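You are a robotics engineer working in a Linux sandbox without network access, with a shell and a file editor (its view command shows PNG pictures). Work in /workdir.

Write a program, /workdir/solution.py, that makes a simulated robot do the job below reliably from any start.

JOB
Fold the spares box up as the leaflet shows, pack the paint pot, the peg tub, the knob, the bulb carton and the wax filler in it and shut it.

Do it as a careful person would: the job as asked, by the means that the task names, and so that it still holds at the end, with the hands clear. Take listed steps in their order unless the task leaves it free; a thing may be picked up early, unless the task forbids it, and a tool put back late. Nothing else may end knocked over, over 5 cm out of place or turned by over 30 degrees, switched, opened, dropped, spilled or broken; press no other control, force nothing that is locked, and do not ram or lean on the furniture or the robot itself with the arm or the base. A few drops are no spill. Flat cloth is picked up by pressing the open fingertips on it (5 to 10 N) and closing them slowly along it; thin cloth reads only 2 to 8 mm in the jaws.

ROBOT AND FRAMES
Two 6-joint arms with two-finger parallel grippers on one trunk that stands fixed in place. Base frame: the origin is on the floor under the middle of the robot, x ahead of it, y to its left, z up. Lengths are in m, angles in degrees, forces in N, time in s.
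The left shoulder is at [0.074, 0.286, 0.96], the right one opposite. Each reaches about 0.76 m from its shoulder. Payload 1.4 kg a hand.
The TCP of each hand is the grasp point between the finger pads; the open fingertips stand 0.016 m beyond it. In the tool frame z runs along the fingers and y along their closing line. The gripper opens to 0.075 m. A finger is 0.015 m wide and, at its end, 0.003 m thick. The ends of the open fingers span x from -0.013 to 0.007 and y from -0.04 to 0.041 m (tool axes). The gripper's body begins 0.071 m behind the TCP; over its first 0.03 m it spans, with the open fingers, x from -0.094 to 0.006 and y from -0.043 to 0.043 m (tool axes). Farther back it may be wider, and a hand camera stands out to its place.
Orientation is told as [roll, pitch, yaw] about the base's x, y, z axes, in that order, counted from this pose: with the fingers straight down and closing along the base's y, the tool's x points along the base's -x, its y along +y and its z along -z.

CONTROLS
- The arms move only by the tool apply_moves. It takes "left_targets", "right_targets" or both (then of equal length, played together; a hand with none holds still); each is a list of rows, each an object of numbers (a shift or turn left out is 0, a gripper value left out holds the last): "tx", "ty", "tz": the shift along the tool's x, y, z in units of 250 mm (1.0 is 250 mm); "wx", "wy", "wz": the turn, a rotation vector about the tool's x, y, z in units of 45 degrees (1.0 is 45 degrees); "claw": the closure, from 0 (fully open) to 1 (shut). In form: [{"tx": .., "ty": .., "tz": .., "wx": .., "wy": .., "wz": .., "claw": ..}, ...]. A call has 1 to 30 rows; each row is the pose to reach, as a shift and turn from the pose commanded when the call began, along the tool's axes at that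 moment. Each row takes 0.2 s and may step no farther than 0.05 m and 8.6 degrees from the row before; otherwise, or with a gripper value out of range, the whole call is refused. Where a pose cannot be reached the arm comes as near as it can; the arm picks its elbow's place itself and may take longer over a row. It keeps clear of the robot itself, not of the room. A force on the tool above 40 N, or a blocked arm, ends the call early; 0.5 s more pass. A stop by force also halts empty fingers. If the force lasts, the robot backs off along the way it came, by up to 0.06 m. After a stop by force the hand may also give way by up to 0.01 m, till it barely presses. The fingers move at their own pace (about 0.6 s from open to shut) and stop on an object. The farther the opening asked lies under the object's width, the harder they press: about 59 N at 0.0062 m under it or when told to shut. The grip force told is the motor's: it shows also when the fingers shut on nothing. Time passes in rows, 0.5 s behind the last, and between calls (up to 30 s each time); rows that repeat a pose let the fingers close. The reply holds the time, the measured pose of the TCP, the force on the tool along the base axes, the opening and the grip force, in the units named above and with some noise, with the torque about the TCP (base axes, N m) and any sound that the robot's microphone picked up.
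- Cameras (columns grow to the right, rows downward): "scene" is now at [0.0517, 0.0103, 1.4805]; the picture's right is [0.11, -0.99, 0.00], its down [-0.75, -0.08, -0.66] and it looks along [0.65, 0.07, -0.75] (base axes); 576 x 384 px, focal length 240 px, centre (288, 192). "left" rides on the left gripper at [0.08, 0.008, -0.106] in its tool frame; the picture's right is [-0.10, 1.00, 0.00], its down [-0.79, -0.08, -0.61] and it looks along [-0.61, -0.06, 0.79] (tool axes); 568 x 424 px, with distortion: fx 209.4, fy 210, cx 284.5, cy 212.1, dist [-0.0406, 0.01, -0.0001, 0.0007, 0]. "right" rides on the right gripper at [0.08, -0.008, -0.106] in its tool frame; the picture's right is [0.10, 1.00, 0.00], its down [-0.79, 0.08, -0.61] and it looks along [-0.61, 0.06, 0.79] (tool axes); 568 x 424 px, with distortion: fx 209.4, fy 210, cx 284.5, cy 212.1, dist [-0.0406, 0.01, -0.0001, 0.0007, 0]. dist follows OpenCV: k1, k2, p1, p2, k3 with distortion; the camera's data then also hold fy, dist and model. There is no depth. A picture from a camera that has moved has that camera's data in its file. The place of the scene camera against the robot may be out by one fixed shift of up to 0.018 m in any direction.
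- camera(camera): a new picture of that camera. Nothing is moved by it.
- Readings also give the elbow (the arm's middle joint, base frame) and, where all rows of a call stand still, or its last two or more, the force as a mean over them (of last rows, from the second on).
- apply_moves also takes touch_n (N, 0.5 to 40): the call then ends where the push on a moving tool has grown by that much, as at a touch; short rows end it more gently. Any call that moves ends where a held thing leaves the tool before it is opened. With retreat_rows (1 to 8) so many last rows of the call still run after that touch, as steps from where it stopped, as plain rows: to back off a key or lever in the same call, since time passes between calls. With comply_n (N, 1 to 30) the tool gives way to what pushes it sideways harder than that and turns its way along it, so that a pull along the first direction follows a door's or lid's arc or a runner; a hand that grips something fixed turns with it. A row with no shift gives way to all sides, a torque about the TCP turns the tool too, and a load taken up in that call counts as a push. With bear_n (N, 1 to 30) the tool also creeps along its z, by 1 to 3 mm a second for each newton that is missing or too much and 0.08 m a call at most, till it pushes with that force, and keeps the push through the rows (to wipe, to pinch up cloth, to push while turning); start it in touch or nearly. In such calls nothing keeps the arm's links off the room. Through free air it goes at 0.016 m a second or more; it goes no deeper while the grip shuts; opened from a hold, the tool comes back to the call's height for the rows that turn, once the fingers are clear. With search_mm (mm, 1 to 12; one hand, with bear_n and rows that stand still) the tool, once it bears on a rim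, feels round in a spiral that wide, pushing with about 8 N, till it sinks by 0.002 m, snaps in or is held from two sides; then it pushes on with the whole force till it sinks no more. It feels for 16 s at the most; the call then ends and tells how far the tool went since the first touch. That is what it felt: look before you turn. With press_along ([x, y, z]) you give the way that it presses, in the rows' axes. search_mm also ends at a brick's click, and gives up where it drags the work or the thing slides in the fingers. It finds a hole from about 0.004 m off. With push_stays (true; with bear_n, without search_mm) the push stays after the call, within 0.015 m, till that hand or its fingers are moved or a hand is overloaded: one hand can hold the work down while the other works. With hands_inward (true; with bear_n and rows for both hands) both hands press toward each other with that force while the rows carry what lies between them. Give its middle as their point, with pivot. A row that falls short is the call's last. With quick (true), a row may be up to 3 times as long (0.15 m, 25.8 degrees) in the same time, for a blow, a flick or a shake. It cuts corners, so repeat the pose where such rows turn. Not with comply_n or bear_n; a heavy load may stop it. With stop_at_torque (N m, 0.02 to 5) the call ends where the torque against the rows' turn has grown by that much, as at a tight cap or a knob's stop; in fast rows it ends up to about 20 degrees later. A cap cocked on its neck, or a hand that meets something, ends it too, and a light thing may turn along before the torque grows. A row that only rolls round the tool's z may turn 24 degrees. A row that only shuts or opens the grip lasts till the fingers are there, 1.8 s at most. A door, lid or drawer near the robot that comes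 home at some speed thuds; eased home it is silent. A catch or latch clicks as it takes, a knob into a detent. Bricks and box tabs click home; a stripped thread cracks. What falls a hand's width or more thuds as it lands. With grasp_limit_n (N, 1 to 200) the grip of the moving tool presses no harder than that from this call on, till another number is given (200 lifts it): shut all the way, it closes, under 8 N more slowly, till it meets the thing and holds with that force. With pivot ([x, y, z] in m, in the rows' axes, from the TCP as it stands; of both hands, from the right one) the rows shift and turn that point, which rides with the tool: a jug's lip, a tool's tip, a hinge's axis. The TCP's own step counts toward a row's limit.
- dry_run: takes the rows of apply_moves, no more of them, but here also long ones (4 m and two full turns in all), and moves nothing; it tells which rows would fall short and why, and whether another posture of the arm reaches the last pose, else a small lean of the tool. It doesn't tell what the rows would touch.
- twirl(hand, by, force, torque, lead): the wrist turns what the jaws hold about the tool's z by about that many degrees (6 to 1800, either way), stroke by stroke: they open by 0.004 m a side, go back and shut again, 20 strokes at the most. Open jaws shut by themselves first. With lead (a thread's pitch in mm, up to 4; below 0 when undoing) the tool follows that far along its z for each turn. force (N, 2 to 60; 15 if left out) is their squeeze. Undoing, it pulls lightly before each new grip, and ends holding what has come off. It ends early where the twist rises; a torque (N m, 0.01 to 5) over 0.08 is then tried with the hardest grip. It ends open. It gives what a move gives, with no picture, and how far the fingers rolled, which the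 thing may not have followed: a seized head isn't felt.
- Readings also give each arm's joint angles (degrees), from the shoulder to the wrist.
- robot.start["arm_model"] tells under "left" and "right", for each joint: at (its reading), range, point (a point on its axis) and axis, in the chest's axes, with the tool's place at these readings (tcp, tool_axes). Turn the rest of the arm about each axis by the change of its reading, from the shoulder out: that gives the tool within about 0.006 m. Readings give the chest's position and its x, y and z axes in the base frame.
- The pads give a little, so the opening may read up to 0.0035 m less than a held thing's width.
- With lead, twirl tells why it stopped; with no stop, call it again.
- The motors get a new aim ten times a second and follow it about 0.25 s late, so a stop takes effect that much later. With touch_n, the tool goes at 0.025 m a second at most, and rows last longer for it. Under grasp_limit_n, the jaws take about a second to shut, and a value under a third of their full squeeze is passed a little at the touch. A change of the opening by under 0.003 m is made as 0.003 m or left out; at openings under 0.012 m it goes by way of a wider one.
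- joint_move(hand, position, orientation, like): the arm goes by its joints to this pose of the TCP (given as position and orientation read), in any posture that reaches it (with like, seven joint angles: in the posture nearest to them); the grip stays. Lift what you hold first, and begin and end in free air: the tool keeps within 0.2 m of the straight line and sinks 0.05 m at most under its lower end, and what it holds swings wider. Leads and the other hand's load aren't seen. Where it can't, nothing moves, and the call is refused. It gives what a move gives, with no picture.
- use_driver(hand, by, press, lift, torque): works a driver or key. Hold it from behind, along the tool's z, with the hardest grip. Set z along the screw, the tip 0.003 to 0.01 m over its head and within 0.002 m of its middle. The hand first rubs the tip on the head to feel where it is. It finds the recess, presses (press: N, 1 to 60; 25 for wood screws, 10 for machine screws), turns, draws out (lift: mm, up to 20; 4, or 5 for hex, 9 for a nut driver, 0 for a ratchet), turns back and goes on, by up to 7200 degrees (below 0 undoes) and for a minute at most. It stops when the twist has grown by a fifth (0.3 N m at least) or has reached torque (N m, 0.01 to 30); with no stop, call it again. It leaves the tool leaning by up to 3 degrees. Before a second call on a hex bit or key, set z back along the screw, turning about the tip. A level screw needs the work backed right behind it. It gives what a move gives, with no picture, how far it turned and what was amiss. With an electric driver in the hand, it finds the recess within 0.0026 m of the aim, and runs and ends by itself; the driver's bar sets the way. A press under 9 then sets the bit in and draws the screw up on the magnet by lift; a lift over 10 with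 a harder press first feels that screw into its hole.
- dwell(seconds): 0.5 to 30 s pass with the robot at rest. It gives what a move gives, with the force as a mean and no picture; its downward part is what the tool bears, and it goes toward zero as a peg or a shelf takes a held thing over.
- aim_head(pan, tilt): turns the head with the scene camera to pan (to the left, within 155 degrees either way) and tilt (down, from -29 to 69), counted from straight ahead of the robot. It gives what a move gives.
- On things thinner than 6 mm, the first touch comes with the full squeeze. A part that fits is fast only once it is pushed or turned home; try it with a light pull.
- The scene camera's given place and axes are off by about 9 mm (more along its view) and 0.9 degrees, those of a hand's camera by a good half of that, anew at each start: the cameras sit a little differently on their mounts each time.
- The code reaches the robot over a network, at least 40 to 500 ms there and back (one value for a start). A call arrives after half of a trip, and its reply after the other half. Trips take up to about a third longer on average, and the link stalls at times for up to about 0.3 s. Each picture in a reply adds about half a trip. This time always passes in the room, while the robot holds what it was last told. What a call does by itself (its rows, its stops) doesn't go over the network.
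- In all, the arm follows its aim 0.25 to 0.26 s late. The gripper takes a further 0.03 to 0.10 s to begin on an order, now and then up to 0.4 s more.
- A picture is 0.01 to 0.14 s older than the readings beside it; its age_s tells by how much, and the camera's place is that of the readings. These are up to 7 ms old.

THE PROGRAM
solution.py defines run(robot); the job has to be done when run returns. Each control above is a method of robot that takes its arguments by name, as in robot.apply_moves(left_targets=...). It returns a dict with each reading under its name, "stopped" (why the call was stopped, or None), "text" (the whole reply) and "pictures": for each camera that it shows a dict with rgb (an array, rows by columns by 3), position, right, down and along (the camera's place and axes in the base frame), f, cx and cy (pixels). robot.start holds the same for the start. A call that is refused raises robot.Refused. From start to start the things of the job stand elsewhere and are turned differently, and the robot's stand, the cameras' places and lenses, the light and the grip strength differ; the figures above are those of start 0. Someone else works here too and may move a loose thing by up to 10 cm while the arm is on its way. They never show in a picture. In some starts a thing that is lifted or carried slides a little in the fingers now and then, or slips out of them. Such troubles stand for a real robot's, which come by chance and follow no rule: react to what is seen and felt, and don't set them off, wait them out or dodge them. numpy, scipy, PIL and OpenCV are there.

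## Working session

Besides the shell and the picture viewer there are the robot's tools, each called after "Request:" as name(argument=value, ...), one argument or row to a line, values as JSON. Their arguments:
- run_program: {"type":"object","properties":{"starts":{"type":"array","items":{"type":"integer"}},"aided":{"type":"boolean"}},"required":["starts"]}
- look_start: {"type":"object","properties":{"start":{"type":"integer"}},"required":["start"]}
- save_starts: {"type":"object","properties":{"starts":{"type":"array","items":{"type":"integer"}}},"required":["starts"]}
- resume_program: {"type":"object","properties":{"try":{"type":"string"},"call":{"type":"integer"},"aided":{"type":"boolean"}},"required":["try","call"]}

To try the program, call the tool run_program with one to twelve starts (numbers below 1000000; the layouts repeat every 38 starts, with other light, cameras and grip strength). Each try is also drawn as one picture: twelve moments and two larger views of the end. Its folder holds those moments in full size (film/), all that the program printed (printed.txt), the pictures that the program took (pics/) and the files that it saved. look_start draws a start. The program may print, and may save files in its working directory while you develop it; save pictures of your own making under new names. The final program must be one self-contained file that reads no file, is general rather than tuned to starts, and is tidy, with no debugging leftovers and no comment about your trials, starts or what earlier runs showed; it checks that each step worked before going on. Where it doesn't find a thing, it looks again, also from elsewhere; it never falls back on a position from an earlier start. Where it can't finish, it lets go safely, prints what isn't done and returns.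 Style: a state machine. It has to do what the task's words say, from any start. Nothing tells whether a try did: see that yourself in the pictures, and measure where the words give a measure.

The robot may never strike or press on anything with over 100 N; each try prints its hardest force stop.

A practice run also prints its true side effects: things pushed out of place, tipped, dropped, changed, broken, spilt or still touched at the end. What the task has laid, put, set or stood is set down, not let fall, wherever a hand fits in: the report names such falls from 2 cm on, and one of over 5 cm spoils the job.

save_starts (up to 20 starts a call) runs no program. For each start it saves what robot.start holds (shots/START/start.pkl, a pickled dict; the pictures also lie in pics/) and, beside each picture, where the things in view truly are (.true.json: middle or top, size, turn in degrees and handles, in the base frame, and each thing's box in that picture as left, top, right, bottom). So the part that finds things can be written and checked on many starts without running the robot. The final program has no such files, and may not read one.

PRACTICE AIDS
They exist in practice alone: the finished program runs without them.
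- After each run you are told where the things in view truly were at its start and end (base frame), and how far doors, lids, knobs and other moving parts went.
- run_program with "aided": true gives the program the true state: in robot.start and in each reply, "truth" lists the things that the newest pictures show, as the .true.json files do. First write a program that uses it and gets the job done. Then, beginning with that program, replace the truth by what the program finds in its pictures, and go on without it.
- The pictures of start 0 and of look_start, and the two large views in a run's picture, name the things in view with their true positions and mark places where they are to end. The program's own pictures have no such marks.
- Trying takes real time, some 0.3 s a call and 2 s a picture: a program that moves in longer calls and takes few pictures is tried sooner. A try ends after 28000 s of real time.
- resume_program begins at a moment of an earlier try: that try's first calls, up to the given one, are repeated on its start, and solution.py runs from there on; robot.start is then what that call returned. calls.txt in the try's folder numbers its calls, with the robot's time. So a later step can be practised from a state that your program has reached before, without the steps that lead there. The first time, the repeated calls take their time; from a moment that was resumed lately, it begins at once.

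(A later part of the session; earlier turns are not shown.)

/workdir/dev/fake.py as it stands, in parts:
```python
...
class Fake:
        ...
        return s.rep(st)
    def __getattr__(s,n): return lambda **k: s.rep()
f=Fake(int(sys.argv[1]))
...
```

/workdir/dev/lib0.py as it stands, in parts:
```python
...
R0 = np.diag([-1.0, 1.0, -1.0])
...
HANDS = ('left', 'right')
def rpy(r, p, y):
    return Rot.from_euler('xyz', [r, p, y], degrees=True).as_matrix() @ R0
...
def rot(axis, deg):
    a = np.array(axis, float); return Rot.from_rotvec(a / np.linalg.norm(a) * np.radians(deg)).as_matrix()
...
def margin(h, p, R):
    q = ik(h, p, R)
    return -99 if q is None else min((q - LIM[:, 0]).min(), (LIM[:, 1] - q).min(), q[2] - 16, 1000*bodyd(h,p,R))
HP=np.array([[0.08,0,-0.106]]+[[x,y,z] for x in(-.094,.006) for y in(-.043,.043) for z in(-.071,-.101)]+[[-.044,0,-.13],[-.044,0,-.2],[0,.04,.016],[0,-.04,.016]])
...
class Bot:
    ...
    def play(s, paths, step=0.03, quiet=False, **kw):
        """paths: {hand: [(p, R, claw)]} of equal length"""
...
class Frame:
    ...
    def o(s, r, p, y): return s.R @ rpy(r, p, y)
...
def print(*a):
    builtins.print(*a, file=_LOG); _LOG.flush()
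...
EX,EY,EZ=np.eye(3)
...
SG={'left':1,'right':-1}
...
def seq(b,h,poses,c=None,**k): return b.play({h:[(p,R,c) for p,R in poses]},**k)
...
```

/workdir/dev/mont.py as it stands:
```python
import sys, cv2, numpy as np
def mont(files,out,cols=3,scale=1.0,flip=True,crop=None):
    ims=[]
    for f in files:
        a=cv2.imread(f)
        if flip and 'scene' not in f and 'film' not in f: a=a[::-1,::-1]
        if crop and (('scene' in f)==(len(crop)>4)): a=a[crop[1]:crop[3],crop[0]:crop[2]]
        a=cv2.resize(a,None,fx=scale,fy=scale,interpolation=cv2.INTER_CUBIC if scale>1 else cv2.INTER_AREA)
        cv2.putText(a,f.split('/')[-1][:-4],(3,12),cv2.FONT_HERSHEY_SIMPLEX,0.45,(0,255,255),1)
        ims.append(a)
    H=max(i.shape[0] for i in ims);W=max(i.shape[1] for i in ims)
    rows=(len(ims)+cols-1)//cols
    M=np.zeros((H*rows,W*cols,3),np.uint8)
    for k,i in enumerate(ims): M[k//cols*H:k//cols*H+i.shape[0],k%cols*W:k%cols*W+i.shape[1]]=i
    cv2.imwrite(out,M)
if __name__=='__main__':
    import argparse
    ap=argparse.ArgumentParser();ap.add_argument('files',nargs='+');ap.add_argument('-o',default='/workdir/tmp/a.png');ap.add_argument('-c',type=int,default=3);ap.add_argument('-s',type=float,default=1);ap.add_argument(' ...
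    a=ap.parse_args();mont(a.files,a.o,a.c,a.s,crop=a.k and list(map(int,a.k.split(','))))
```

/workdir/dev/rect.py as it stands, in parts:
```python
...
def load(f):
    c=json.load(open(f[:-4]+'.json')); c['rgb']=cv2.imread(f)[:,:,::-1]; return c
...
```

```bash
cd /workdir && df -h . | tail -1 && cat > dev/collect.py <<'E'
def run(robot, N=34):
    b = Bot(robot); b.strict=False
    L,Rr='left','right'; out=[]
    def cam(c):
        r=robot.camera(camera=c); p={k:v for k,v in r['pictures'][c].items() if k!='rgb'}
        out.append(dict(cam=c,pic=p,read={k:v for k,v in b.last.items() if k not in('pictures','text','truth')},truth=r.get('truth')))
    park={h:(np.array([0.24,0.40*SG[h],1.12]),rpy(0,-20,30*SG[h])) for h in HANDS}
    b.play({h:[(np.r_[b.cmd[h][0][:2],1.08],rpy(0,-20,0),0),(*park[h],0)] for h in HANDS},step=0.045)
    for pan,tilt in ((0,62),(35,52),(-35,58)):
        b.last=robot.aim_head(pan=pan,tilt=tilt); cam('scene')
    T={t['name']:t for o in out for t in o['truth']}; F=Frame({'truth':list(T.values())})
    rng=np.random.default_rng(int(F.c[0]*1e4))
    C=np.array([F.p(x,y,0) for x in(-.17,-.07,.07,.26) for y in(-.12,.12)])
    def ok(h,p,R):
        X=p+HP@R.T
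        return margin(h,p,R)>5 and X[:,2].min()>0.82 and X[:,0].max()<0.52 and (X[:,1].max()<0.30 or X[:,2].min()>1.04 or X[:,0].max()<0.42 and X[:,1].max()<0.36)
    def line(h,A,B):
        w=Rot.from_matrix(A[1].T@B[1]).as_rotvec()
        return all(ok(h,A[0]+(B[0]-A[0])*t,A[1]@Rot.from_rotvec(w*t).as_matrix()) for t in np.linspace(0,1,12))
    for h in HANDS:
        mid=(np.array([0.33,0.15*SG[h],1.08]),rpy(0,-20,0)); seq(b,h,[mid],step=0.045); cam(h)
        n=0
        for it in range(20000):
            p=np.array([rng.uniform(.25,.52),rng.uniform(-.15,.28),rng.uniform(.84,.98)])
            R=rot(EX,rng.uniform(-50,50))@rot(EY,-rng.uniform(-10,45))@rpy(0,0,rng.uniform(-100,100))
            c=p+R@np.array([.08,0,-.106]); d=(C-c)@R; al=d@np.array([-.61,0,.79])
            u=d[:,1]/al; v=d@np.array([-.79,0,-.61])/al
            if ((al>0)&(abs(u)<1.25)&(abs(v)<.95)).sum()<7 or not ok(h,p,R) or not line(h,b.cmd[h],(p,R)): continue
            b.play({h:[(p,R,0)]*2},step=0.045); cam(h); n+=1
            if n>=N and line(h,b.cmd[h],mid): break
        seq(b,h,[mid,park[h]],step=0.045)
    pickle.dump(out,open('data.pkl','wb'))
E
cat dev/lib0.py dev/collect.py > solution.py
cat > tmp/f2.py <<'E'
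E
sed -i "s/    def __getattr__(s,n): return lambda \*\*k: s.rep()/    def __getattr__(s,n): return lambda **k: s.rep()/" dev/fake.py
time python3 dev/fake.py 14; grep -c . log.txt; grep -a UNRE log.txt
```

```text
/dev/vda        252G  2.0G   80G   3% /
1
UNREACHABLE left -3.261314056578186 (array([0.2735, 0.0257, 1.08  ]), array([ -0., -20.,  -0.]), array([ 54.1812,  16.8095,  60.8498,  90.3162, 106.1012,  52.4743]))Traceback (most recent call last):
  File "/workdir/dev/fake.py", line 32, in <module>
    runpy.run_path(sys.argv[2] if len(sys.argv)>2 else "/workdir/solution.py")["run"](f)
    ~~~~~~~~~~~~~~~~~~~~~~~~~~~~~~~~~~~~~~~~~~~~~~~~~~~~~~~~~~~~~~~~~~~~~~~~~~~~~~~~~^^^
  File "/workdir/solution.py", line 236, in run
    b.play({h:[(np.r_[b.cmd[h][0][:2],1.08],rpy(0,-20,0),0),(*park[h],0)] for h in HANDS},step=0.045)
    ~~~~~~^^^^^^^^^^^^^^^^^^^^^^^^^^^^^^^^^^^^^^^^^^^^^^^^^^^^^^^^^^^^^^^^^^^^^^^^^^^^^^^^^^^^^^^^^^^
  File "/workdir/solution.py", line 65, in play
    print('UNREACHABLE', h, m, [(p, to_rpy(R), ik(h, p, R)) for p, R, c in dense[h] if margin(h, p, R) < 0][0]); raise RuntimeError('unreachable')
                                                                                                                 ^^^^^^^^^^^^^^^^^^^^^^^^^^^^^^^^^
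RuntimeError: unreachable

real	0m0.379s
user	0m0.459s
sys	0m0.047s
```

```bash
cd /workdir && python3 - <<'E'
exec(open('dev/lib0.py').read().split('import builtins')[0])
for z in (1.0,1.05,1.08,1.12):
  for pit in (0,20,30,40):
    print(z,pit,[round(float(margin('left',np.array([x,y,z]),rpy(0,-pit,yaw)))) for x,y,yaw in ((.27,-.04,0),(.27,.05,0),(.33,.15,0),(.33,.3,0),(.24,.4,30),(.2,.5,50),(.1,.55,70))], [round(float(margin('left',np.array([x,y,z]),rot(EZ,np.degrees(np.arctan2(y-.3,x-.06)))@rpy(0,-pit,0)))) for x,y in ((.27,-.04),(.27,.05),(.33,.15),(.33,.3),(.24,.4),(.2,.5),(.1,.55))]) if (EZ:=np.eye(3)[2]) is not None else 0
E
```

```text
1.0 0 [-5, 5, 5, 7, 8, 8, 8] [-11, 3, 5, 7, 8, 8, 8]
1.0 20 [12, 20, 25, 27, 23, 26, 26] [24, 28, 28, 27, 23, 26, 26]
1.0 30 [19, 27, 35, 37, 31, 35, 35] [39, 40, 39, 37, 31, 35, 36]
1.0 40 [26, 34, 45, 48, 16, 33, 43] [54, 52, 51, 48, 16, 32, 39]
1.05 0 [-99, -8, -7, -5, -4, -4, -4] [-99, -10, -8, -5, -4, -4, -4]
1.05 20 [-2, 8, 13, 16, 12, 15, 15] [11, 16, 16, 16, 12, 15, 15]
1.05 30 [6, 15, 24, 26, 21, 24, 25] [28, 29, 28, 26, 21, 24, 25]
1.05 40 [14, 22, 34, 37, 29, 34, 34] [43, 41, 40, 37, 29, 34, 35]
1.08 0 [-99, -18, -16, -13, -11, -11, -12] [-99, -21, -17, -13, -11, -11, -12]
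1.08 20 [-15, 0, 6, 9, 6, 8, 8] [2, 9, 9, 9, 6, 8, 8]
1.08 30 [-3, 8, 17, 20, 15, 18, 18] [20, 22, 21, 20, 15, 18, 19]
1.08 40 [6, 15, 27, 31, 23, 28, 28] [36, 35, 34, 31, 23, 28, 29]
1.12 0 [-99, -99, -99, -26, -21, -23, -24] [-99, -99, -99, -26, -21, -23, -24]
1.12 20 [-99, -13, -5, -1, -3, -2, -2] [-99, -3, -2, -1, -3, -1, -1]
1.12 30 [-99, -3, 7, 11, 6, 9, 9] [8, 12, 12, 11, 6, 9, 10]
1.12 40 [-8, 5, 18, 22, 16, 20, 20] [26, 26, 25, 22, 16, 20, 21]
```

```bash
cd /workdir && python3 - <<'E'
s=open('dev/collect.py').read()
s=s.replace("""    park={h:(np.array([0.24,0.40*SG[h],1.12]),rpy(0,-20,30*SG[h])) for h in HANDS}
    b.play({h:[(np.r_[b.cmd[h][0][:2],1.08],rpy(0,-20,0),0),(*park[h],0)] for h in HANDS},step=0.045)""","""    def face(h,x,y,z,pit=35): return np.array([x,y,z]),rot(EZ,np.degrees(np.arctan2(y-.3*SG[h],x-.06)))@rpy(0,-pit,0)
    park={h:face(h,0.27,0.45*SG[h],1.07) for h in HANDS}
    b.play({h:[(*face(h,max(b.cmd[h][0][0],.3),b.cmd[h][0][1],1.05,30),0),(*park[h],0)] for h in HANDS},step=0.045)""")
s=s.replace("mid=(np.array([0.33,0.15*SG[h],1.08]),rpy(0,-20,0))","mid=(np.array([0.36,0.15*SG[h],1.04]),rpy(0,-25,0))")
s=s.replace("X[:,2].min()>1.04","X[:,2].min()>1.02")
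open('dev/collect.py','w').write(s)
E
cat dev/lib0.py dev/collect.py > solution.py; for k in 14 5 16 35; do python3 dev/fake.py $k; grep -c . log.txt; grep -a UNRE log.txt; done; rm data.pkl
```

```text
74
74
74
74
```

Request:
run_program(
  starts=[14,1,8],
  aided=true,
)

```text
start 14: the program ran to its end; ended at 220 s after 149 calls; force stops 0; side effects: none; picture: runs/055_start14/film.png
truly, at the start (base frame, m): spares box middle [0.395, 0.037, 0.741], turned -74.0 degrees; paint pot middle [0.708, -0.201, 0.77], turned -90.0 degrees; spares box inside top [0.396, 0.037, 0.743], turned -74.0 degrees; peg tub middle [0.686, -0.285, 0.765], turned -90.0 degrees; knob middle [0.621, -0.201, 0.766], turned -90.0 degrees; bulb carton middle [0.591, -0.283, 0.768], turned -82.0 degrees; wax filler middle [0.518, -0.221, 0.762], turned -95.0 degrees; spares box wall top middle [0.272, 0.002, 0.741], turned to -0.0 degrees (shut 90.0, open 0.0); spares box front wall middle [0.298, 0.009, 0.741], turned to -0.0 degrees (shut 90.0, open 0.0); spares box inner wall middle [0.247, -0.006, 0.741], turned to 0.0 degrees (shut 90.0, open 0.0); spares box left front ear middle [0.26, 0.133, 0.741], turned to -0.0 degrees (shut 90.0, open 0.0); spares box right front ear middle [0.332, -0.116, 0.741], turned to -0.0 degrees (shut 90.0, open 0.0); spares box left side middle [0.358, 0.162, 0.741], turned to 0.0 degrees (shut 90.0, open 0.0); spares box right side middle [0.431, -0.088, 0.741], turned to 0.0 degrees (shut 90.0, open 0.0); spares box back wall middle [0.491, 0.065, 0.741], turned to -0.0 degrees (shut 90.0, open 0.0); spares box left back ear middle [0.454, 0.189, 0.741], turned to 0.0 degrees (shut 90.0, open 0.0)
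truly, at the end (base frame, m): spares box middle [0.395, 0.037, 0.741], turned -74.0 degrees; paint pot middle [0.708, -0.201, 0.77], turned -90.0 degrees; spares box inside top [0.396, 0.037, 0.743], turned -74.0 degrees; peg tub middle [0.686, -0.285, 0.765], turned -90.0 degrees; knob middle [0.621, -0.201, 0.766], turned -90.0 degrees; bulb carton middle [0.591, -0.283, 0.768], turned -82.0 degrees; wax filler middle [0.518, -0.221, 0.762], turned -95.0 degrees; spares box left side middle [0.358, 0.162, 0.741], turned to 0.0 degrees (shut 90.0, open 0.0)
truly, parts that move: spares box wall top turns from 90 (shut) to 0 (open) degrees: -0 at the start, -0 to -0 on the way, -0 at the end; spares box front wall turns from 90 (shut) to 0 (open) degrees: -0 at the start, -0 to -0 on the way, -0 at the end; spares box inner wall turns from 90 (shut) to 0 (open) degrees: 0 at the start, 0 to 0 on the way, 0 at the end; spares box left front ear turns from 90 (shut) to 0 (open) degrees: -0 at the start, -0 to -0 on the way, -0 at the end; spares box right front ear turns from 90 (shut) to 0 (open) degrees: -0 at the start, -0 to -0 on the way, -0 at the end; spares box left side turns from 90 (shut) to 0 (open) degrees: 0 at the start, 0 to 0 on the way, 0 at the end; spares box right side turns from 90 (shut) to 0 (open) degrees: 0 at the start, 0 to 0 on the way, 0 at the end; spares box back wall turns from 90 (shut) to 0 (open) degrees: -0 at the start, -0 to -0 on the way, -0 at the end

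start 1: the program ran to its end; ended at 206 s after 149 calls; force stops 0; side effects: none; picture: runs/055_start1/film.png
truly, at the start (base frame, m): spares box middle [0.437, 0.2, 0.741], turned -83.0 degrees; paint pot middle [0.531, -0.011, 0.77], turned -34.0 degrees; spares box inside top [0.439, 0.2, 0.743], turned -83.0 degrees; peg tub middle [0.588, -0.076, 0.765], turned -34.0 degrees; knob middle [0.482, -0.083, 0.766], turned -34.0 degrees; bulb carton middle [0.533, -0.154, 0.768], turned -26.0 degrees; wax filler middle [0.441, -0.18, 0.762], turned -39.0 degrees; spares box front wall middle [0.338, 0.187, 0.741], turned to -0.0 degrees (shut 90.0, open 0.0); spares box wall top middle [0.311, 0.184, 0.741], turned to -0.0 degrees (shut 90.0, open 0.0); spares box inner wall middle [0.285, 0.181, 0.741], turned to 0.0 degrees (shut 90.0, open 0.0); spares box right front ear middle [0.352, 0.058, 0.741], turned to -0.0 degrees (shut 90.0, open 0.0); spares box left front ear middle [0.319, 0.316, 0.741], turned to -0.0 degrees (shut 90.0, open 0.0); spares box right side middle [0.454, 0.071, 0.741], turned to 0.0 degrees (shut 90.0, open 0.0); spares box left side middle [0.421, 0.329, 0.741], turned to 0.0 degrees (shut 90.0, open 0.0); spares box back wall middle [0.537, 0.213, 0.741], turned to -0.0 degrees (shut 90.0, open 0.0); spares board middle [0.514, -0.111, 0.746], turned -34.0 degrees
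truly, at the end (base frame, m): spares box middle [0.437, 0.2, 0.741], turned -83.0 degrees; paint pot middle [0.531, -0.011, 0.77], turned -34.0 degrees; spares box inside top [0.439, 0.2, 0.743], turned -83.0 degrees; peg tub middle [0.588, -0.076, 0.765], turned -34.0 degrees; knob middle [0.482, -0.083, 0.766], turned -34.0 degrees; bulb carton middle [0.533, -0.154, 0.768], turned -26.0 degrees; wax filler middle [0.441, -0.18, 0.762], turned -39.0 degrees; spares box left front ear middle [0.319, 0.316, 0.741], turned to -0.0 degrees (shut 90.0, open 0.0); spares box left side middle [0.421, 0.329, 0.741], turned to 0.0 degrees (shut 90.0, open 0.0); spares box wall top middle [0.311, 0.184, 0.741], turned to -0.0 degrees (shut 90.0, open 0.0); spares box inner wall middle [0.285, 0.181, 0.741], turned to 0.0 degrees (shut 90.0, open 0.0); spares box front wall middle [0.338, 0.187, 0.741], turned to -0.0 degrees (shut 90.0, open 0.0); spares box left back ear middle [0.52, 0.342, 0.741], turned to 0.0 degrees (shut 90.0, open 0.0)
truly, parts that move: spares box front wall turns from 90 (shut) to 0 (open) degrees: -0 at the start, -0 to -0 on the way, -0 at the end; spares box wall top turns from 90 (shut) to 0 (open) degrees: -0 at the start, -0 to -0 on the way, -0 at the end; spares box inner wall turns from 90 (shut) to 0 (open) degrees: 0 at the start, 0 to 0 on the way, 0 at the end; spares box right front ear turns from 90 (shut) to 0 (open) degrees: -0 at the start, -0 to -0 on the way, -0 at the end; spares box left front ear turns from 90 (shut) to 0 (open) degrees: -0 at the start, -0 to -0 on the way, -0 at the end; spares box right side turns from 90 (shut) to 0 (open) degrees: 0 at the start, 0 to 0 on the way, 0 at the end; spares box left side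 turns from 90 (shut) to 0 (open) degrees: 0 at the start, 0 to 0 on the way, 0 at the end; spares box back wall turns from 90 (shut) to 0 (open) degrees: -0 at the start, -0 to -0 on the way, -0 at the end

start 8: the program ran to its end; ended at 204 s after 149 calls; force stops 0; side effects: none; picture: runs/055_start8/film.png
truly, at the start (base frame, m): spares box middle [0.439, 0.185, 0.741], turned -101.0 degrees; paint pot middle [0.6, -0.056, 0.77], turned -53.0 degrees; spares box inside top [0.441, 0.185, 0.743], turned -101.0 degrees; peg tub middle [0.632, -0.137, 0.765], turned -53.0 degrees; knob middle [0.53, -0.108, 0.766], turned -53.0 degrees; bulb carton middle [0.555, -0.192, 0.768], turned -45.0 degrees; wax filler middle [0.459, -0.186, 0.762], turned -58.0 degrees; spares box right front ear middle [0.314, 0.077, 0.741], turned to -0.0 degrees (shut 90.0, open 0.0); spares box right side middle [0.414, 0.058, 0.741], turned to 0.0 degrees (shut 90.0, open 0.0); spares box front wall middle [0.341, 0.205, 0.741], turned to -0.0 degrees (shut 90.0, open 0.0); spares box wall top middle [0.315, 0.21, 0.741], turned to -0.0 degrees (shut 90.0, open 0.0); spares box inner wall middle [0.289, 0.215, 0.741], turned to 0.0 degrees (shut 90.0, open 0.0); spares box right back ear middle [0.512, 0.039, 0.741], turned to 0.0 degrees (shut 90.0, open 0.0); spares box back wall middle [0.538, 0.166, 0.741], turned to -0.0 degrees (shut 90.0, open 0.0); spares box left front ear middle [0.364, 0.333, 0.741], turned to -0.0 degrees (shut 90.0, open 0.0); spares box left side middle [0.464, 0.313, 0.741], turned to 0.0 degrees (shut 90.0, open 0.0)
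truly, at the end (base frame, m): spares box middle [0.439, 0.185, 0.741], turned -101.0 degrees; paint pot middle [0.6, -0.056, 0.77], turned -53.0 degrees; spares box inside top [0.441, 0.185, 0.743], turned -101.0 degrees; peg tub middle [0.632, -0.137, 0.765], turned -53.0 degrees; knob middle [0.53, -0.108, 0.766], turned -53.0 degrees; bulb carton middle [0.555, -0.192, 0.768], turned -45.0 degrees; wax filler middle [0.459, -0.186, 0.762], turned -58.0 degrees; spares box left front ear middle [0.364, 0.333, 0.741], turned to -0.0 degrees (shut 90.0, open 0.0); spares box inner wall middle [0.289, 0.215, 0.741], turned to 0.0 degrees (shut 90.0, open 0.0); spares box left side middle [0.464, 0.313, 0.741], turned to 0.0 degrees (shut 90.0, open 0.0); spares box wall top middle [0.315, 0.21, 0.741], turned to -0.0 degrees (shut 90.0, open 0.0); spares box front wall middle [0.341, 0.205, 0.741], turned to -0.0 degrees (shut 90.0, open 0.0); box leaflet middle [0.633, 0.539, 0.873], turned -86.0 degrees
truly, parts that move: spares box right front ear turns from 90 (shut) to 0 (open) degrees: -0 at the start, -0 to -0 on the way, -0 at the end; spares box right side turns from 90 (shut) to 0 (open) degrees: 0 at the start, 0 to 0 on the way, 0 at the end; spares box front wall turns from 90 (shut) to 0 (open) degrees: -0 at the start, -0 to -0 on the way, -0 at the end; spares box wall top turns from 90 (shut) to 0 (open) degrees: -0 at the start, -0 to -0 on the way, -0 at the end; spares box inner wall turns from 90 (shut) to 0 (open) degrees: 0 at the start, 0 to 0 on the way, 0 at the end; spares box right back ear turns from 90 (shut) to 0 (open) degrees: 0 at the start, 0 to 0 on the way, 0 at the end; spares box back wall turns from 90 (shut) to 0 (open) degrees: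 -0 at the start, -0 to -0 on the way, -0 at the end; spares box left front ear turns from 90 (shut) to 0 (open) degrees: -0 at the start, -0 to -0 on the way, -0 at the end
```

```bash
cd /workdir; ls runs | tail -3; ls runs/055*; grep -ah "ODD\|STOP" runs/05[5-7]*/log.txt | head
```

```text
055_start1
055_start14
055_start8
runs/055_start1:
calls.txt
data.pkl
film
film.png
log.txt
pics
printed.txt
solution.py

runs/055_start14:
calls.txt
data.pkl
film
film.png
log.txt
pics
printed.txt
solution.py

runs/055_start8:
calls.txt
data.pkl
film
film.png
log.txt
pics
printed.txt
solution.py
```

```bash
cd /workdir && ls runs/055_start14/pics | head -20 | tr '\n' ' '; python3 dev/mont.py $(for k in 14 1 8; do ls runs/055_start$k/pics/*.png | sed -n '4p;8p;60p'; done) -c 3 -s 0.9
```

```text
000_left.json 000_left.png 000_right.json 000_right.png 000_scene.json 000_scene.png 004_scene.json 004_scene.png 006_scene.json 006_scene.png 008_scene.json 008_scene.png 010_left.json 010_left.png 012_left.json 012_left.png 015_left.json 015_left.png 017_left.json 017_left.png 
```

View /workdir/tmp/a.png

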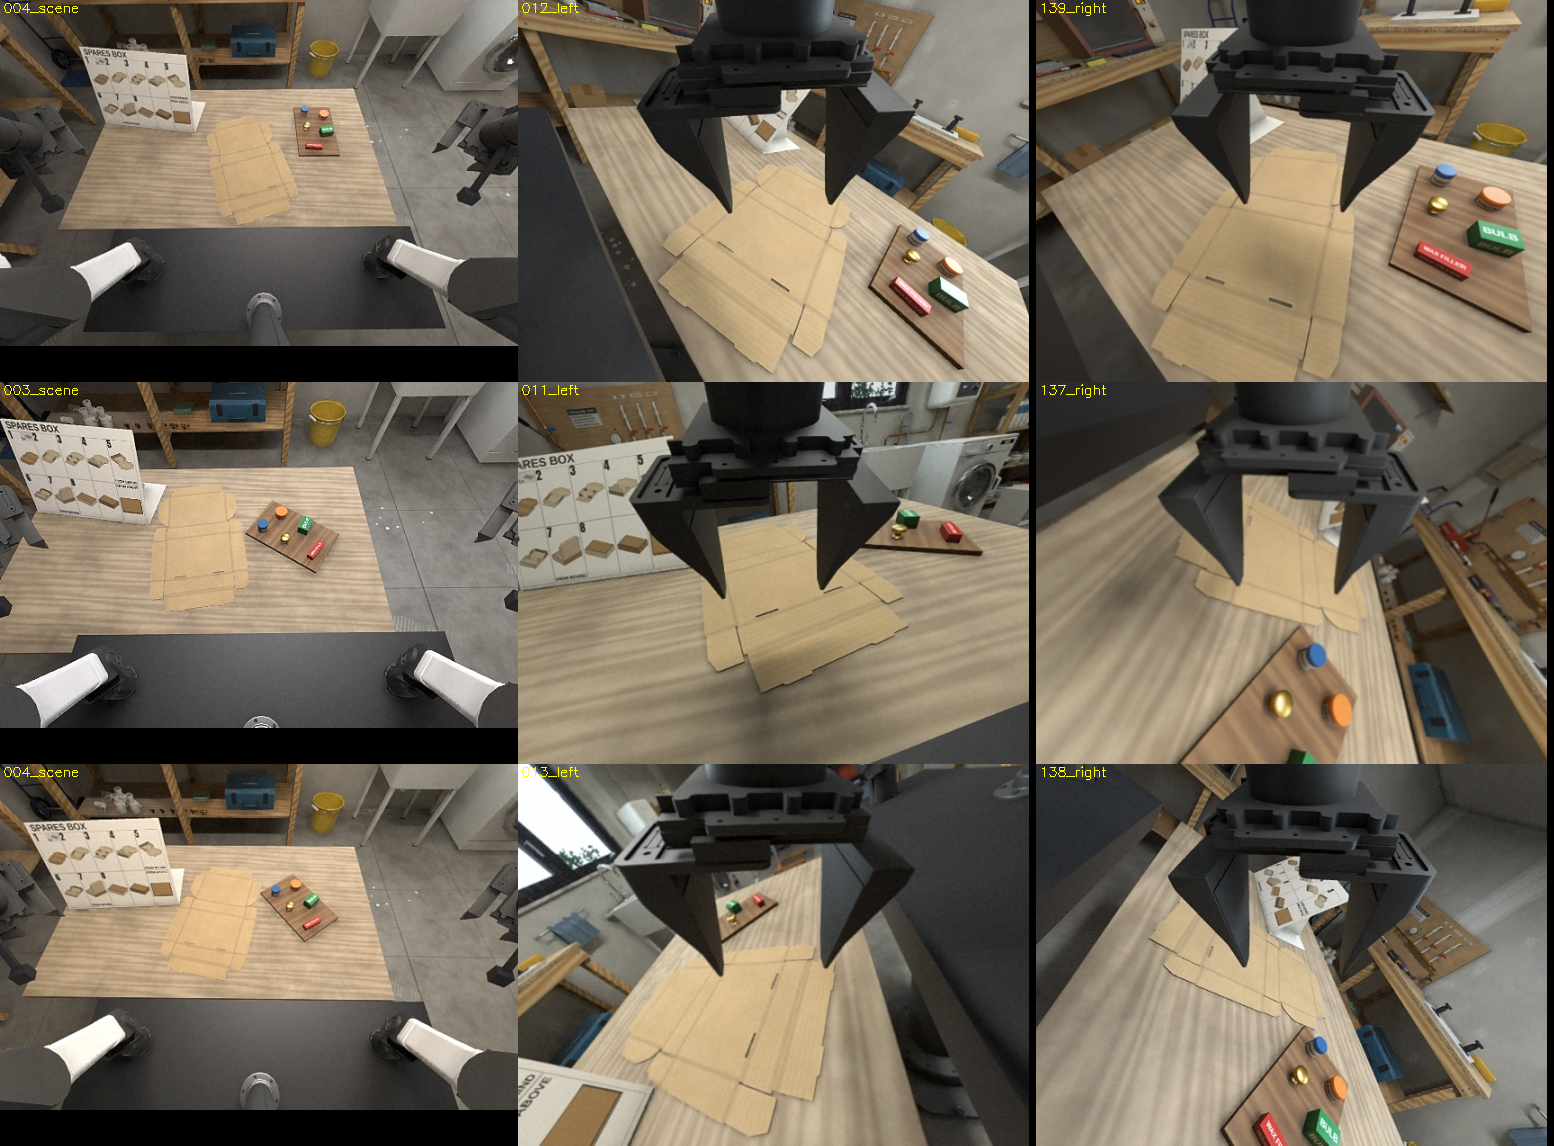

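```bash
cd /workdir && cat > tmp/ch.py <<'E'
import cv2,numpy as np,glob,sys
fs=sys.argv[1:]
out=[]
for f in fs:
    a=cv2.imread(f).astype('f4'); a=cv2.GaussianBlur(a,(0,0),0.7); l=np.log(a+8)
    y=l[...,2]-l[...,0]; r=l[...,2]-l[...,1]
    v=np.clip((y-0.2)/0.6*255,0,255).astype('u1'); w=np.clip((r-0.0)/0.4*255,0,255).astype('u1')
    im=np.hstack([a.astype('u1'),cv2.applyColorMap(v,cv2.COLORMAP_TURBO),cv2.applyColorMap(w,cv2.COLORMAP_TURBO)])
    out.append(cv2.resize(im,(1500,360)))
cv2.imwrite('tmp/a.png',np.vstack(out))
E
python3 tmp/ch.py runs/055_start1/pics/003_scene.png runs/055_start1/pics/011_left.png runs/050_start14/pics/559_right.png $(ls runs/032_start14/pics/*right.png | tail -1)
```

```text
ls: cannot access 'runs/032_start14/pics/*right.png': No such file or directory
```

View /workdir/tmp/a.png

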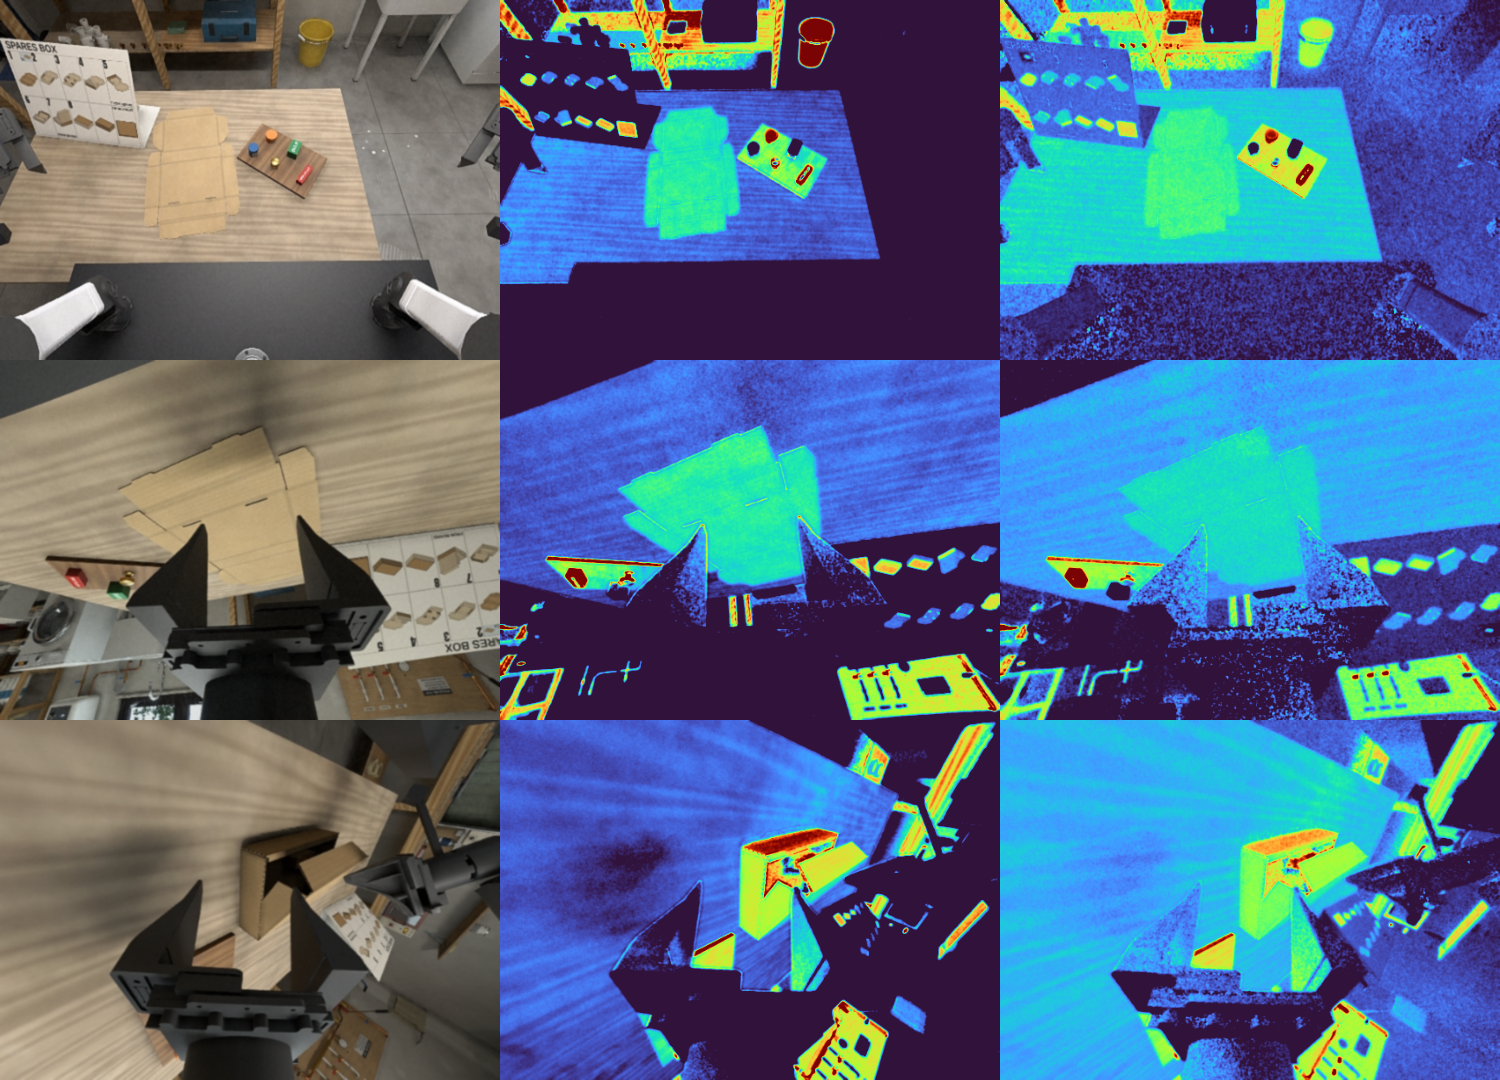

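```bash
cd /workdir
cat > dev/v0.py <<'E'
import numpy as np, cv2, pickle, glob, json
from scipy.spatial.transform import Rotation as Rot
np.set_printoptions(precision=4, suppress=True, linewidth=200)
EX,EY,EZ=np.eye(3)
def rot(a,deg): return Rot.from_rotvec(np.array(a,float)/np.linalg.norm(a)*np.radians(deg)).as_matrix()
def loadrun(d):
    out=pickle.load(open(d+'/data.pkl','rb')); fs=[f for f in sorted(glob.glob(d+'/pics/*.png')) if '000_' not in f]
    assert len(fs)==len(out)
    for o,f in zip(out,fs): assert o['cam'] in f; o['pic']['rgb']=cv2.imread(f)[:,:,::-1]; o['file']=f
    return out
HALF=[(-.1755,0),(-.1755,.043),(-.178,.043),(-.178,.075),(-.1755,.075),(-.1755,.102),(-.1304,.102),(-.1304,.1085),(-.1335,.1085),(-.1335,.143),(-.115,.152),(.11,.152),(.126,.143),(.126,.1085),(.128,.104),(.14,.124),(.158,.135),(.18,.1384),(.245,.1384),(.262,.1018),(.267,.1018),(.267,.093),(.307,.086),(.307,0)]
OUT=np.array(HALF+[(x,-y) for x,y in HALF[-2:0:-1]])
def proj(pic,c,Rc,P):
    d=(P-c)@Rc; z=np.maximum(d[...,2],1e-3); x=d[...,0]/z; y=d[...,1]/z
    if 'dist' in pic:
        k1,k2,p1,p2,k3=pic['dist']; r=np.minimum(x*x+y*y,4); s=1+r*(k1+r*(k2+r*k3))
        x,y=x*s+2*p1*x*y+p2*(r+2*x*x), y*s+p1*(r+2*y*y)+2*p2*x*y
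    return np.stack([pic['cx']+pic['f']*x-OFF,pic['cy']+pic.get('fy',pic['f'])*y-OFF],-1)
OFF=0.0
def campose(pic):
    R=np.array([pic['right'],pic['down'],pic['along']]).T; u,_,v=np.linalg.svd(R); return np.array(pic['position']),u@v
def chroma(rgb):
    a=cv2.GaussianBlur(rgb.astype('f4'),(0,0),0.7); l=np.log(a+4); return l[...,0]-l[...,2],a.mean(2)
def samp(im,uv): return cv2.remap(im,uv[...,0].astype('f4'),uv[...,1].astype('f4'),cv2.INTER_LINEAR,borderMode=cv2.BORDER_REPLICATE)
def fitflat(pic,cen,yaw,init=None,poly=None):
    poly=OUT if poly is None else poly
    Y,lum=chroma(pic['rgb']); B=rot(EZ,yaw); c,Rc=init or campose(pic)
    P=[];N=[]
    for a,b in zip(poly,np.roll(poly,-1,0)):
        l=np.linalg.norm(b-a); n=int(l/0.005)
        for t in (np.arange(n)+.5)/max(n,1): P.append(a+(b-a)*t); N.append(np.array([-(b-a)[1],(b-a)[0]])/l)
    P=np.c_[P,np.zeros(len(P))]@B.T+[*cen,.74]; N=np.c_[N,np.zeros(len(N))]@B.T; T=np.cross(N,EZ)
    g=np.array([(x,y,0) for x in np.arange(-.16,.29,.01) for y in np.arange(-.08,.09,.01)])@B.T+[*cen,.743]
    H,W=Y.shape; ins=lambda u:(u[:,0]>3)&(u[:,0]<W-4)&(u[:,1]>3)&(u[:,1]<H-4)
    u=proj(pic,c,Rc,g); u=u[ins(u)]; l=samp(lum,u[None])[0]; card=np.median(samp(Y,u[None])[0][l>0.7*np.percentile(l,80)]); lc=np.percentile(l,70)
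    u=proj(pic,c,Rc,P+N*0.04); u=u[ins(u)]; y=samp(Y,u[None])[0]; l=samp(lum,u[None])[0]; tab=np.median(y[(l>0.6*lc)&(y<card-0.06)&(y>card-0.3)])
    p=np.clip((Y-tab)/(card-tab),-1,1).astype('f4'); bad=cv2.dilate(((p<-0.75)|(cv2.blur(lum,(5,5))<0.42*lc)).astype('u1'),np.ones((5,5))).astype('f4'); p=np.maximum(p,0)
    for k in (30,30,20,20,12,8,5,4,4):
        Q=P+EZ*0.0028*(((c-P)*N).sum(1)<0)[:,None]
        u=proj(pic,c,Rc,Q); t=proj(pic,c,Rc,Q+T*1e-3)-u; t/=np.linalg.norm(t,axis=1)[:,None]+1e-9; n=np.c_[t[:,1],-t[:,0]]
        n*=np.sign((n*(proj(pic,c,Rc,Q+N*1e-3)-u)).sum(1))[:,None]
        w=3; s=np.arange(-k-w,k+w+1); uv=u[:,None]+n[:,None]*s[None,:,None]; pr=samp(p,uv); bd=samp(bad,uv)
        ker=np.r_[np.ones(w),0,-np.ones(w)][None]/w
        r=cv2.filter2D(pr,-1,ker)[:,w:-w]; r[cv2.filter2D(bd,-1,abs(ker))[:,w:-w]>0.01]=0
        i=np.argmax(r*np.exp(-0.5*(s[w:-w]/k)**2),1).clip(1,2*k-1); a=np.arange(len(i)); r0,r1,r2=r[a,i-1],r[a,i],r[a,i+1]
        d=i-k+np.clip(0.5*(r0-r2)/np.minimum(r0-2*r1+r2,-1e-6),-1,1); ok=ins(u)&(r1>0.45)&((Q-c)@Rc[:,2]>0.03)
        J=np.stack([((proj(pic,c+e*1e-4,Rc,Q)-u)*n).sum(1)/1e-4 for e in np.eye(3)]+[((proj(pic,c,rot(e,np.degrees(1e-4))@Rc,Q)-u)*n).sum(1)/1e-4 for e in np.eye(3)],1)
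        x=np.zeros(6); sg=max(k/5,0.7)
        for _ in range(6):
            ww=ok/(1+((d-J@x)/sg)**2)/sg**2; A=J.T@(J*ww[:,None])+np.diag([1/.004**2]*3+[1/.02**2]*3); x=np.linalg.solve(A,J.T@(ww*d))
        c=c+x[:3]; Rc=Rot.from_rotvec(x[3:]).as_matrix()@Rc
    e=d-J@x; inl=ok&(abs(e)<1.2)
    return dict(c=c,R=Rc,n=inl.sum(),nok=ok.sum(),rms=np.sqrt(np.mean(e[inl]**2)),A=A,u=u,ok=ok,inl=inl,lev=(card,tab),Q=Q,uv=u+n*d[:,None],nrm=n,bad=bad)
E
cat > tmp/t1.py <<'E'
import sys; sys.path.insert(0,'dev')
from v0 import *
for k in (14,1,8):
    D=loadrun(f'runs/055_start{k}'); b=next(t for o in D for t in o['truth'] if t['name']=='spares box'); cen=b['centre'][:2]; yaw=b['yaw']+90
    acc=0;wt=0
    X,Yy=np.meshgrid(np.arange(-.2,.33,.0004),np.arange(.18,-.18,-.0004)); G=np.stack([X,Yy,0*X],-1)@rot(EZ,yaw).T+[*cen,.7428]
    for i,o in enumerate(D):
        f=fitflat(o['pic'],cen,yaw); c0,R0=campose(o['pic']); o['fit']=f
        if k==14 and i%3==0: print(i,o['cam'],f['n'],f['nok'],'%.2f'%f['rms'],((f['c']-c0)*1000).round(1),Rot.from_matrix(f['R']@R0.T).as_rotvec(degrees=True).round(1),np.round(f['lev'],2))
        if o['cam']!='scene' and f['n']>0.8*f['nok'] and f['n']>100:
            uv=proj(o['pic'],f['c'],f['R'],G); d=f['c']-G; w=(d[...,2]/np.linalg.norm(d,axis=2)**2)**4*(samp(f['bad'],uv)<0.01)*(uv[...,0]>0)*(uv[...,0]<567)*(uv[...,1]>0)*(uv[...,1]<423)
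            im=samp(np.ascontiguousarray(o['pic']['rgb']),uv).astype('f4'); acc=acc+im*w[...,None]; wt=wt+w
        del o['pic']['rgb'], f['bad']
    cv2.imwrite(f'tmp/mosaic{k}.png',(acc/(wt[...,None]+1e-9))[...,::-1])
    pickle.dump(D,open(f'tmp/fit{k}.pkl','wb'))
    print(k,np.median([o['fit']['n']/o['fit']['nok'] for o in D]))
E
time python3 tmp/t1.py
```

```text
0 scene 278 286 0.41 [-8.6  3.4 -7.1] [ 0.6 -0.2 -0.6] [0.46 0.3 ]
3 left 185 201 0.52 [-7.4 -1.8 -1.8] [ 1.8 -0.1  0.4] [0.39 0.24]
6 left 208 240 0.52 [1.1 1.5 1.5] [ 1.2 -0.5 -0.3] [0.4  0.24]
9 left 151 168 0.52 [-5.5  2.  -5.9] [1.4 0.1 0.1] [0.4  0.24]
12 left 209 233 0.47 [ 1.   2.8 -1.1] [ 1.2 -0.  -0.2] [0.39 0.24]
15 left 214 234 0.55 [ 3.2 -0.   3.3] [ 0.8 -0.3 -0.2] [0.4  0.24]
18 left 228 246 0.55 [-4.8 -1.7 -6.8] [ 0.8  0.2 -0.3] [0.4  0.24]
21 left 191 230 0.46 [0.  2.  3.5] [ 1.  -0.   0.1] [0.4  0.24]
24 left 197 224 0.52 [ 4.5  4.4 -1.4] [ 0.8 -0.6 -0.4] [0.39 0.25]
27 left 173 200 0.61 [-10.7  -1.3  -0.4] [ 0.6  0.1 -0.3] [0.39 0.24]
30 left 195 233 0.55 [-6.5 -7.6 -2.2] [ 1.1  0.2 -0. ] [0.4  0.24]
33 left 176 191 0.56 [-4.3  7.7 -4.3] [ 1.   0.2 -0.2] [0.4  0.25]
36 left 131 143 0.46 [ 0.5 -9.3 -4.3] [ 1.1 -1.4  0.3] [0.39 0.24]
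39 right 194 212 0.48 [ 4.9  7.1 10.4] [-2.8  4.3 -1.9] [0.43 0.29]
42 right 186 214 0.57 [5.1 7.5 6.9] [-3.5  3.2 -2.2] [0.44 0.29]
45 right 183 201 0.46 [-6.2 -3.  14.1] [-3.4  3.3 -1.8] [0.43 0.29]
48 right 225 242 0.49 [ 4.   1.5 -5.1] [-1.9  2.3 -2.7] [0.43 0.28]
51 right 177 203 0.50 [-5.  -3.2  6.1] [-3.9  1.7 -2.7] [0.43 0.28]
54 right 167 196 0.56 [ 9.4  5.2 -1.1] [-3.1  2.9 -3. ] [0.43 0.29]
57 right 189 219 0.54 [ 8.3  5.7 -0.9] [-3.9  2.3 -2.7] [0.43 0.29]
60 right 204 218 0.53 [-4.1 -0.4 -2.4] [-2.2  0.4 -2.7] [0.42 0.28]
63 right 142 160 0.48 [-5.3 -8.4  1.7] [-2.2 -1.1 -2. ] [0.43 0.27]
66 right 217 259 0.58 [14.3  7.1  1.7] [-2.5  4.4 -2.2] [0.43 0.29]
69 right 170 190 0.50 [-5.3 -2.   0.4] [-1.6 -1.9 -1.4] [0.43 0.27]
72 right 250 270 0.45 [-9.2 -7.1 -2. ] [-2.   2.4 -2.8] [0.43 0.28]
14 0.9071729957805907
1 0.907103825136612
8 0.9154929577464789[ WARN:0@8.216] global loadsave.cpp:1063 imwrite_ Unsupported depth image for selected encoder is fallbacked to CV_8U.

real	0m24.479s
user	0m24.539s
sys	0m0.919s
```

```bash
cd /workdir && cat > tmp/t2.py <<'E'
import sys; sys.path.insert(0,'dev')
from v0 import *
m=[cv2.imread(f'tmp/mosaic{k}.png').astype('f4') for k in (14,1,8)]
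a=np.mean(m,0); a=np.clip((a-a.mean((0,1)))*2.5+140,0,255).astype('u1')
for x in np.arange(-.18,.32,.02):
    u=int(round((x+.2)/.0004)); cv2.line(a,(u,0),(u,8),(0,0,255),1); cv2.putText(a,'%d'%round(x*1000),(u-12,20),0,.35,(0,0,255),1)
for y in np.arange(-.16,.17,.02):
    v=int(round((.18-y)/.0004)); cv2.line(a,(0,v),(8,v),(0,0,255),1); cv2.putText(a,'%d'%round(y*1000),(10,v+4),0,.35,(0,0,255),1)
for x,y in OUT: cv2.circle(a,(int(round((x+.2)/.0004)),int(round((.18-y)/.0004))),1,(255,0,0),-1)
cv2.imwrite('tmp/a.png',a)
E
python3 tmp/t2.py
```

```text
(no output)
```

View /workdir/tmp/a.png

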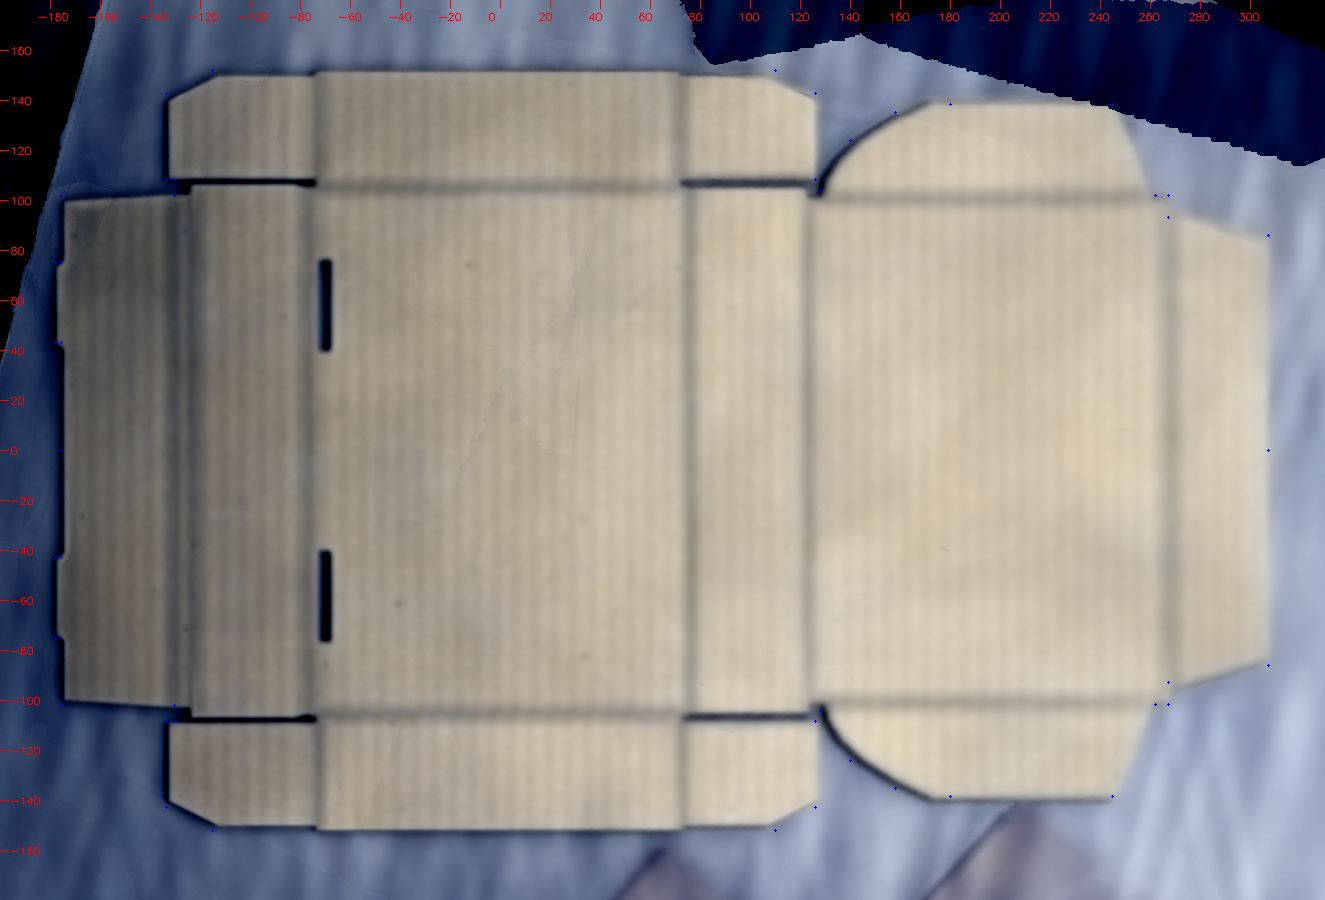

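```bash
cd /workdir && cat > tmp/t3.py <<'E'
import numpy as np,cv2,json,glob
from scipy.ndimage import gaussian_filter1d as g
m=np.mean([cv2.imread(f'tmp/mosaic{k}.png').astype('f4') for k in (14,1,8)],0).mean(2)
def mins(p,f):
    q=g(p,3)-g(p,14); return [round(f(i+0.5*(q[i-1]-q[i+1])/(q[i-1]-2*q[i]+q[i+1]))*1000,1) for i in range(1,len(q)-1) if q[i]<q[i-1] and q[i]<q[i+1] and q[i]<-1.5]
fx=lambda u:-.2+.0004*u; fy=lambda v:.18-.0004*v
print('Y base',mins(m[:,400:650].mean(1),fy)); print('Y lid',mins(m[:,950:1100].mean(1),fy)); print('X',mins(m[380:520].mean(0),fx)); print('X side',mins(m[100:160].mean(0)+m[740:800].mean(0),fx))
A={}
for f in glob.glob('shots/*/pics/*.true.json'):
    T={t['name']:t for t in json.load(open(f))['things']}
    if 'spares box' not in T: continue
    b=T['spares box']; a=np.radians(b['yaw']+90); R=np.array([[np.cos(a),np.sin(a)],[-np.sin(a),np.cos(a)]])
    for n,t in T.items():
        if 'pivot' in t: A.setdefault(n,[]).append(np.r_[R@(np.array(t['pivot'][:2])-b['centre'][:2]),R@(np.array(t['centre'][:2])-b['centre'][:2])])
for n,v in A.items(): print(n,len(v),(np.mean(v,0)*1000).round(1))
E
python3 tmp/t3.py
```

```text
Y base [np.float32(153.0), np.float32(105.1), np.float32(-105.3), np.float32(-153.5)]
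Y lid [np.float32(154.2), np.float32(143.2), np.float32(100.6), np.float32(-101.0), np.float32(-140.6)]
X [np.float32(-176.1), np.float32(-130.5), np.float32(-122.8), np.float32(-76.6), np.float32(76.0), np.float32(123.3), np.float32(268.2), np.float32(310.1)]
X side [np.float32(-178.4), np.float32(-155.1), np.float32(-134.1), np.float32(-117.3), np.float32(-109.7), np.float32(-102.3), np.float32(-94.7), np.float32(-87.0), np.float32(-72.7), np.float32(72.7), np.float32(89.1), np.float32(129.7), np.float32(137.5), np.float32(254.6), np.float32(272.9), np.float32(277.4), np.float32(299.7), np.float32(303.2), np.float32(326.9)]
spares box right front ear 111 [ -73.1 -130.8 -102.4 -130.1]
spares box front wall 114 [ -76.6   -0.  -100.3   -0. ]
spares box wall top 108 [-123.6   -0.  -127.1    0. ]
spares box inner wall 105 [-1.304e+02 -0.000e+00 -1.535e+02 -1.000e-01]
spares box right side 114 [   0.  -106.5    0.2 -130.1]
spares box left front ear 93 [ -73.3  130.7 -102.5  130. ]
spares box right back ear 81 [  73.  -130.7   99.7 -129.8]
spares box back wall 114 [7.660e+01 0.000e+00 1.003e+02 1.000e-01]
spares box left side 99 [-1.000e-01  1.065e+02 -1.000e-01  1.302e+02]
spares box left back ear 30 [ 73.  131.   99.4 130.1]
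spares box right lid wing 12 [ 195.7 -101.9  198.3 -120.2]
spares box lid 12 [123.7  -0.3 195.4  -0.2]
spares box left lid wing 3 [196.  101.7 198.9 119.4]
```

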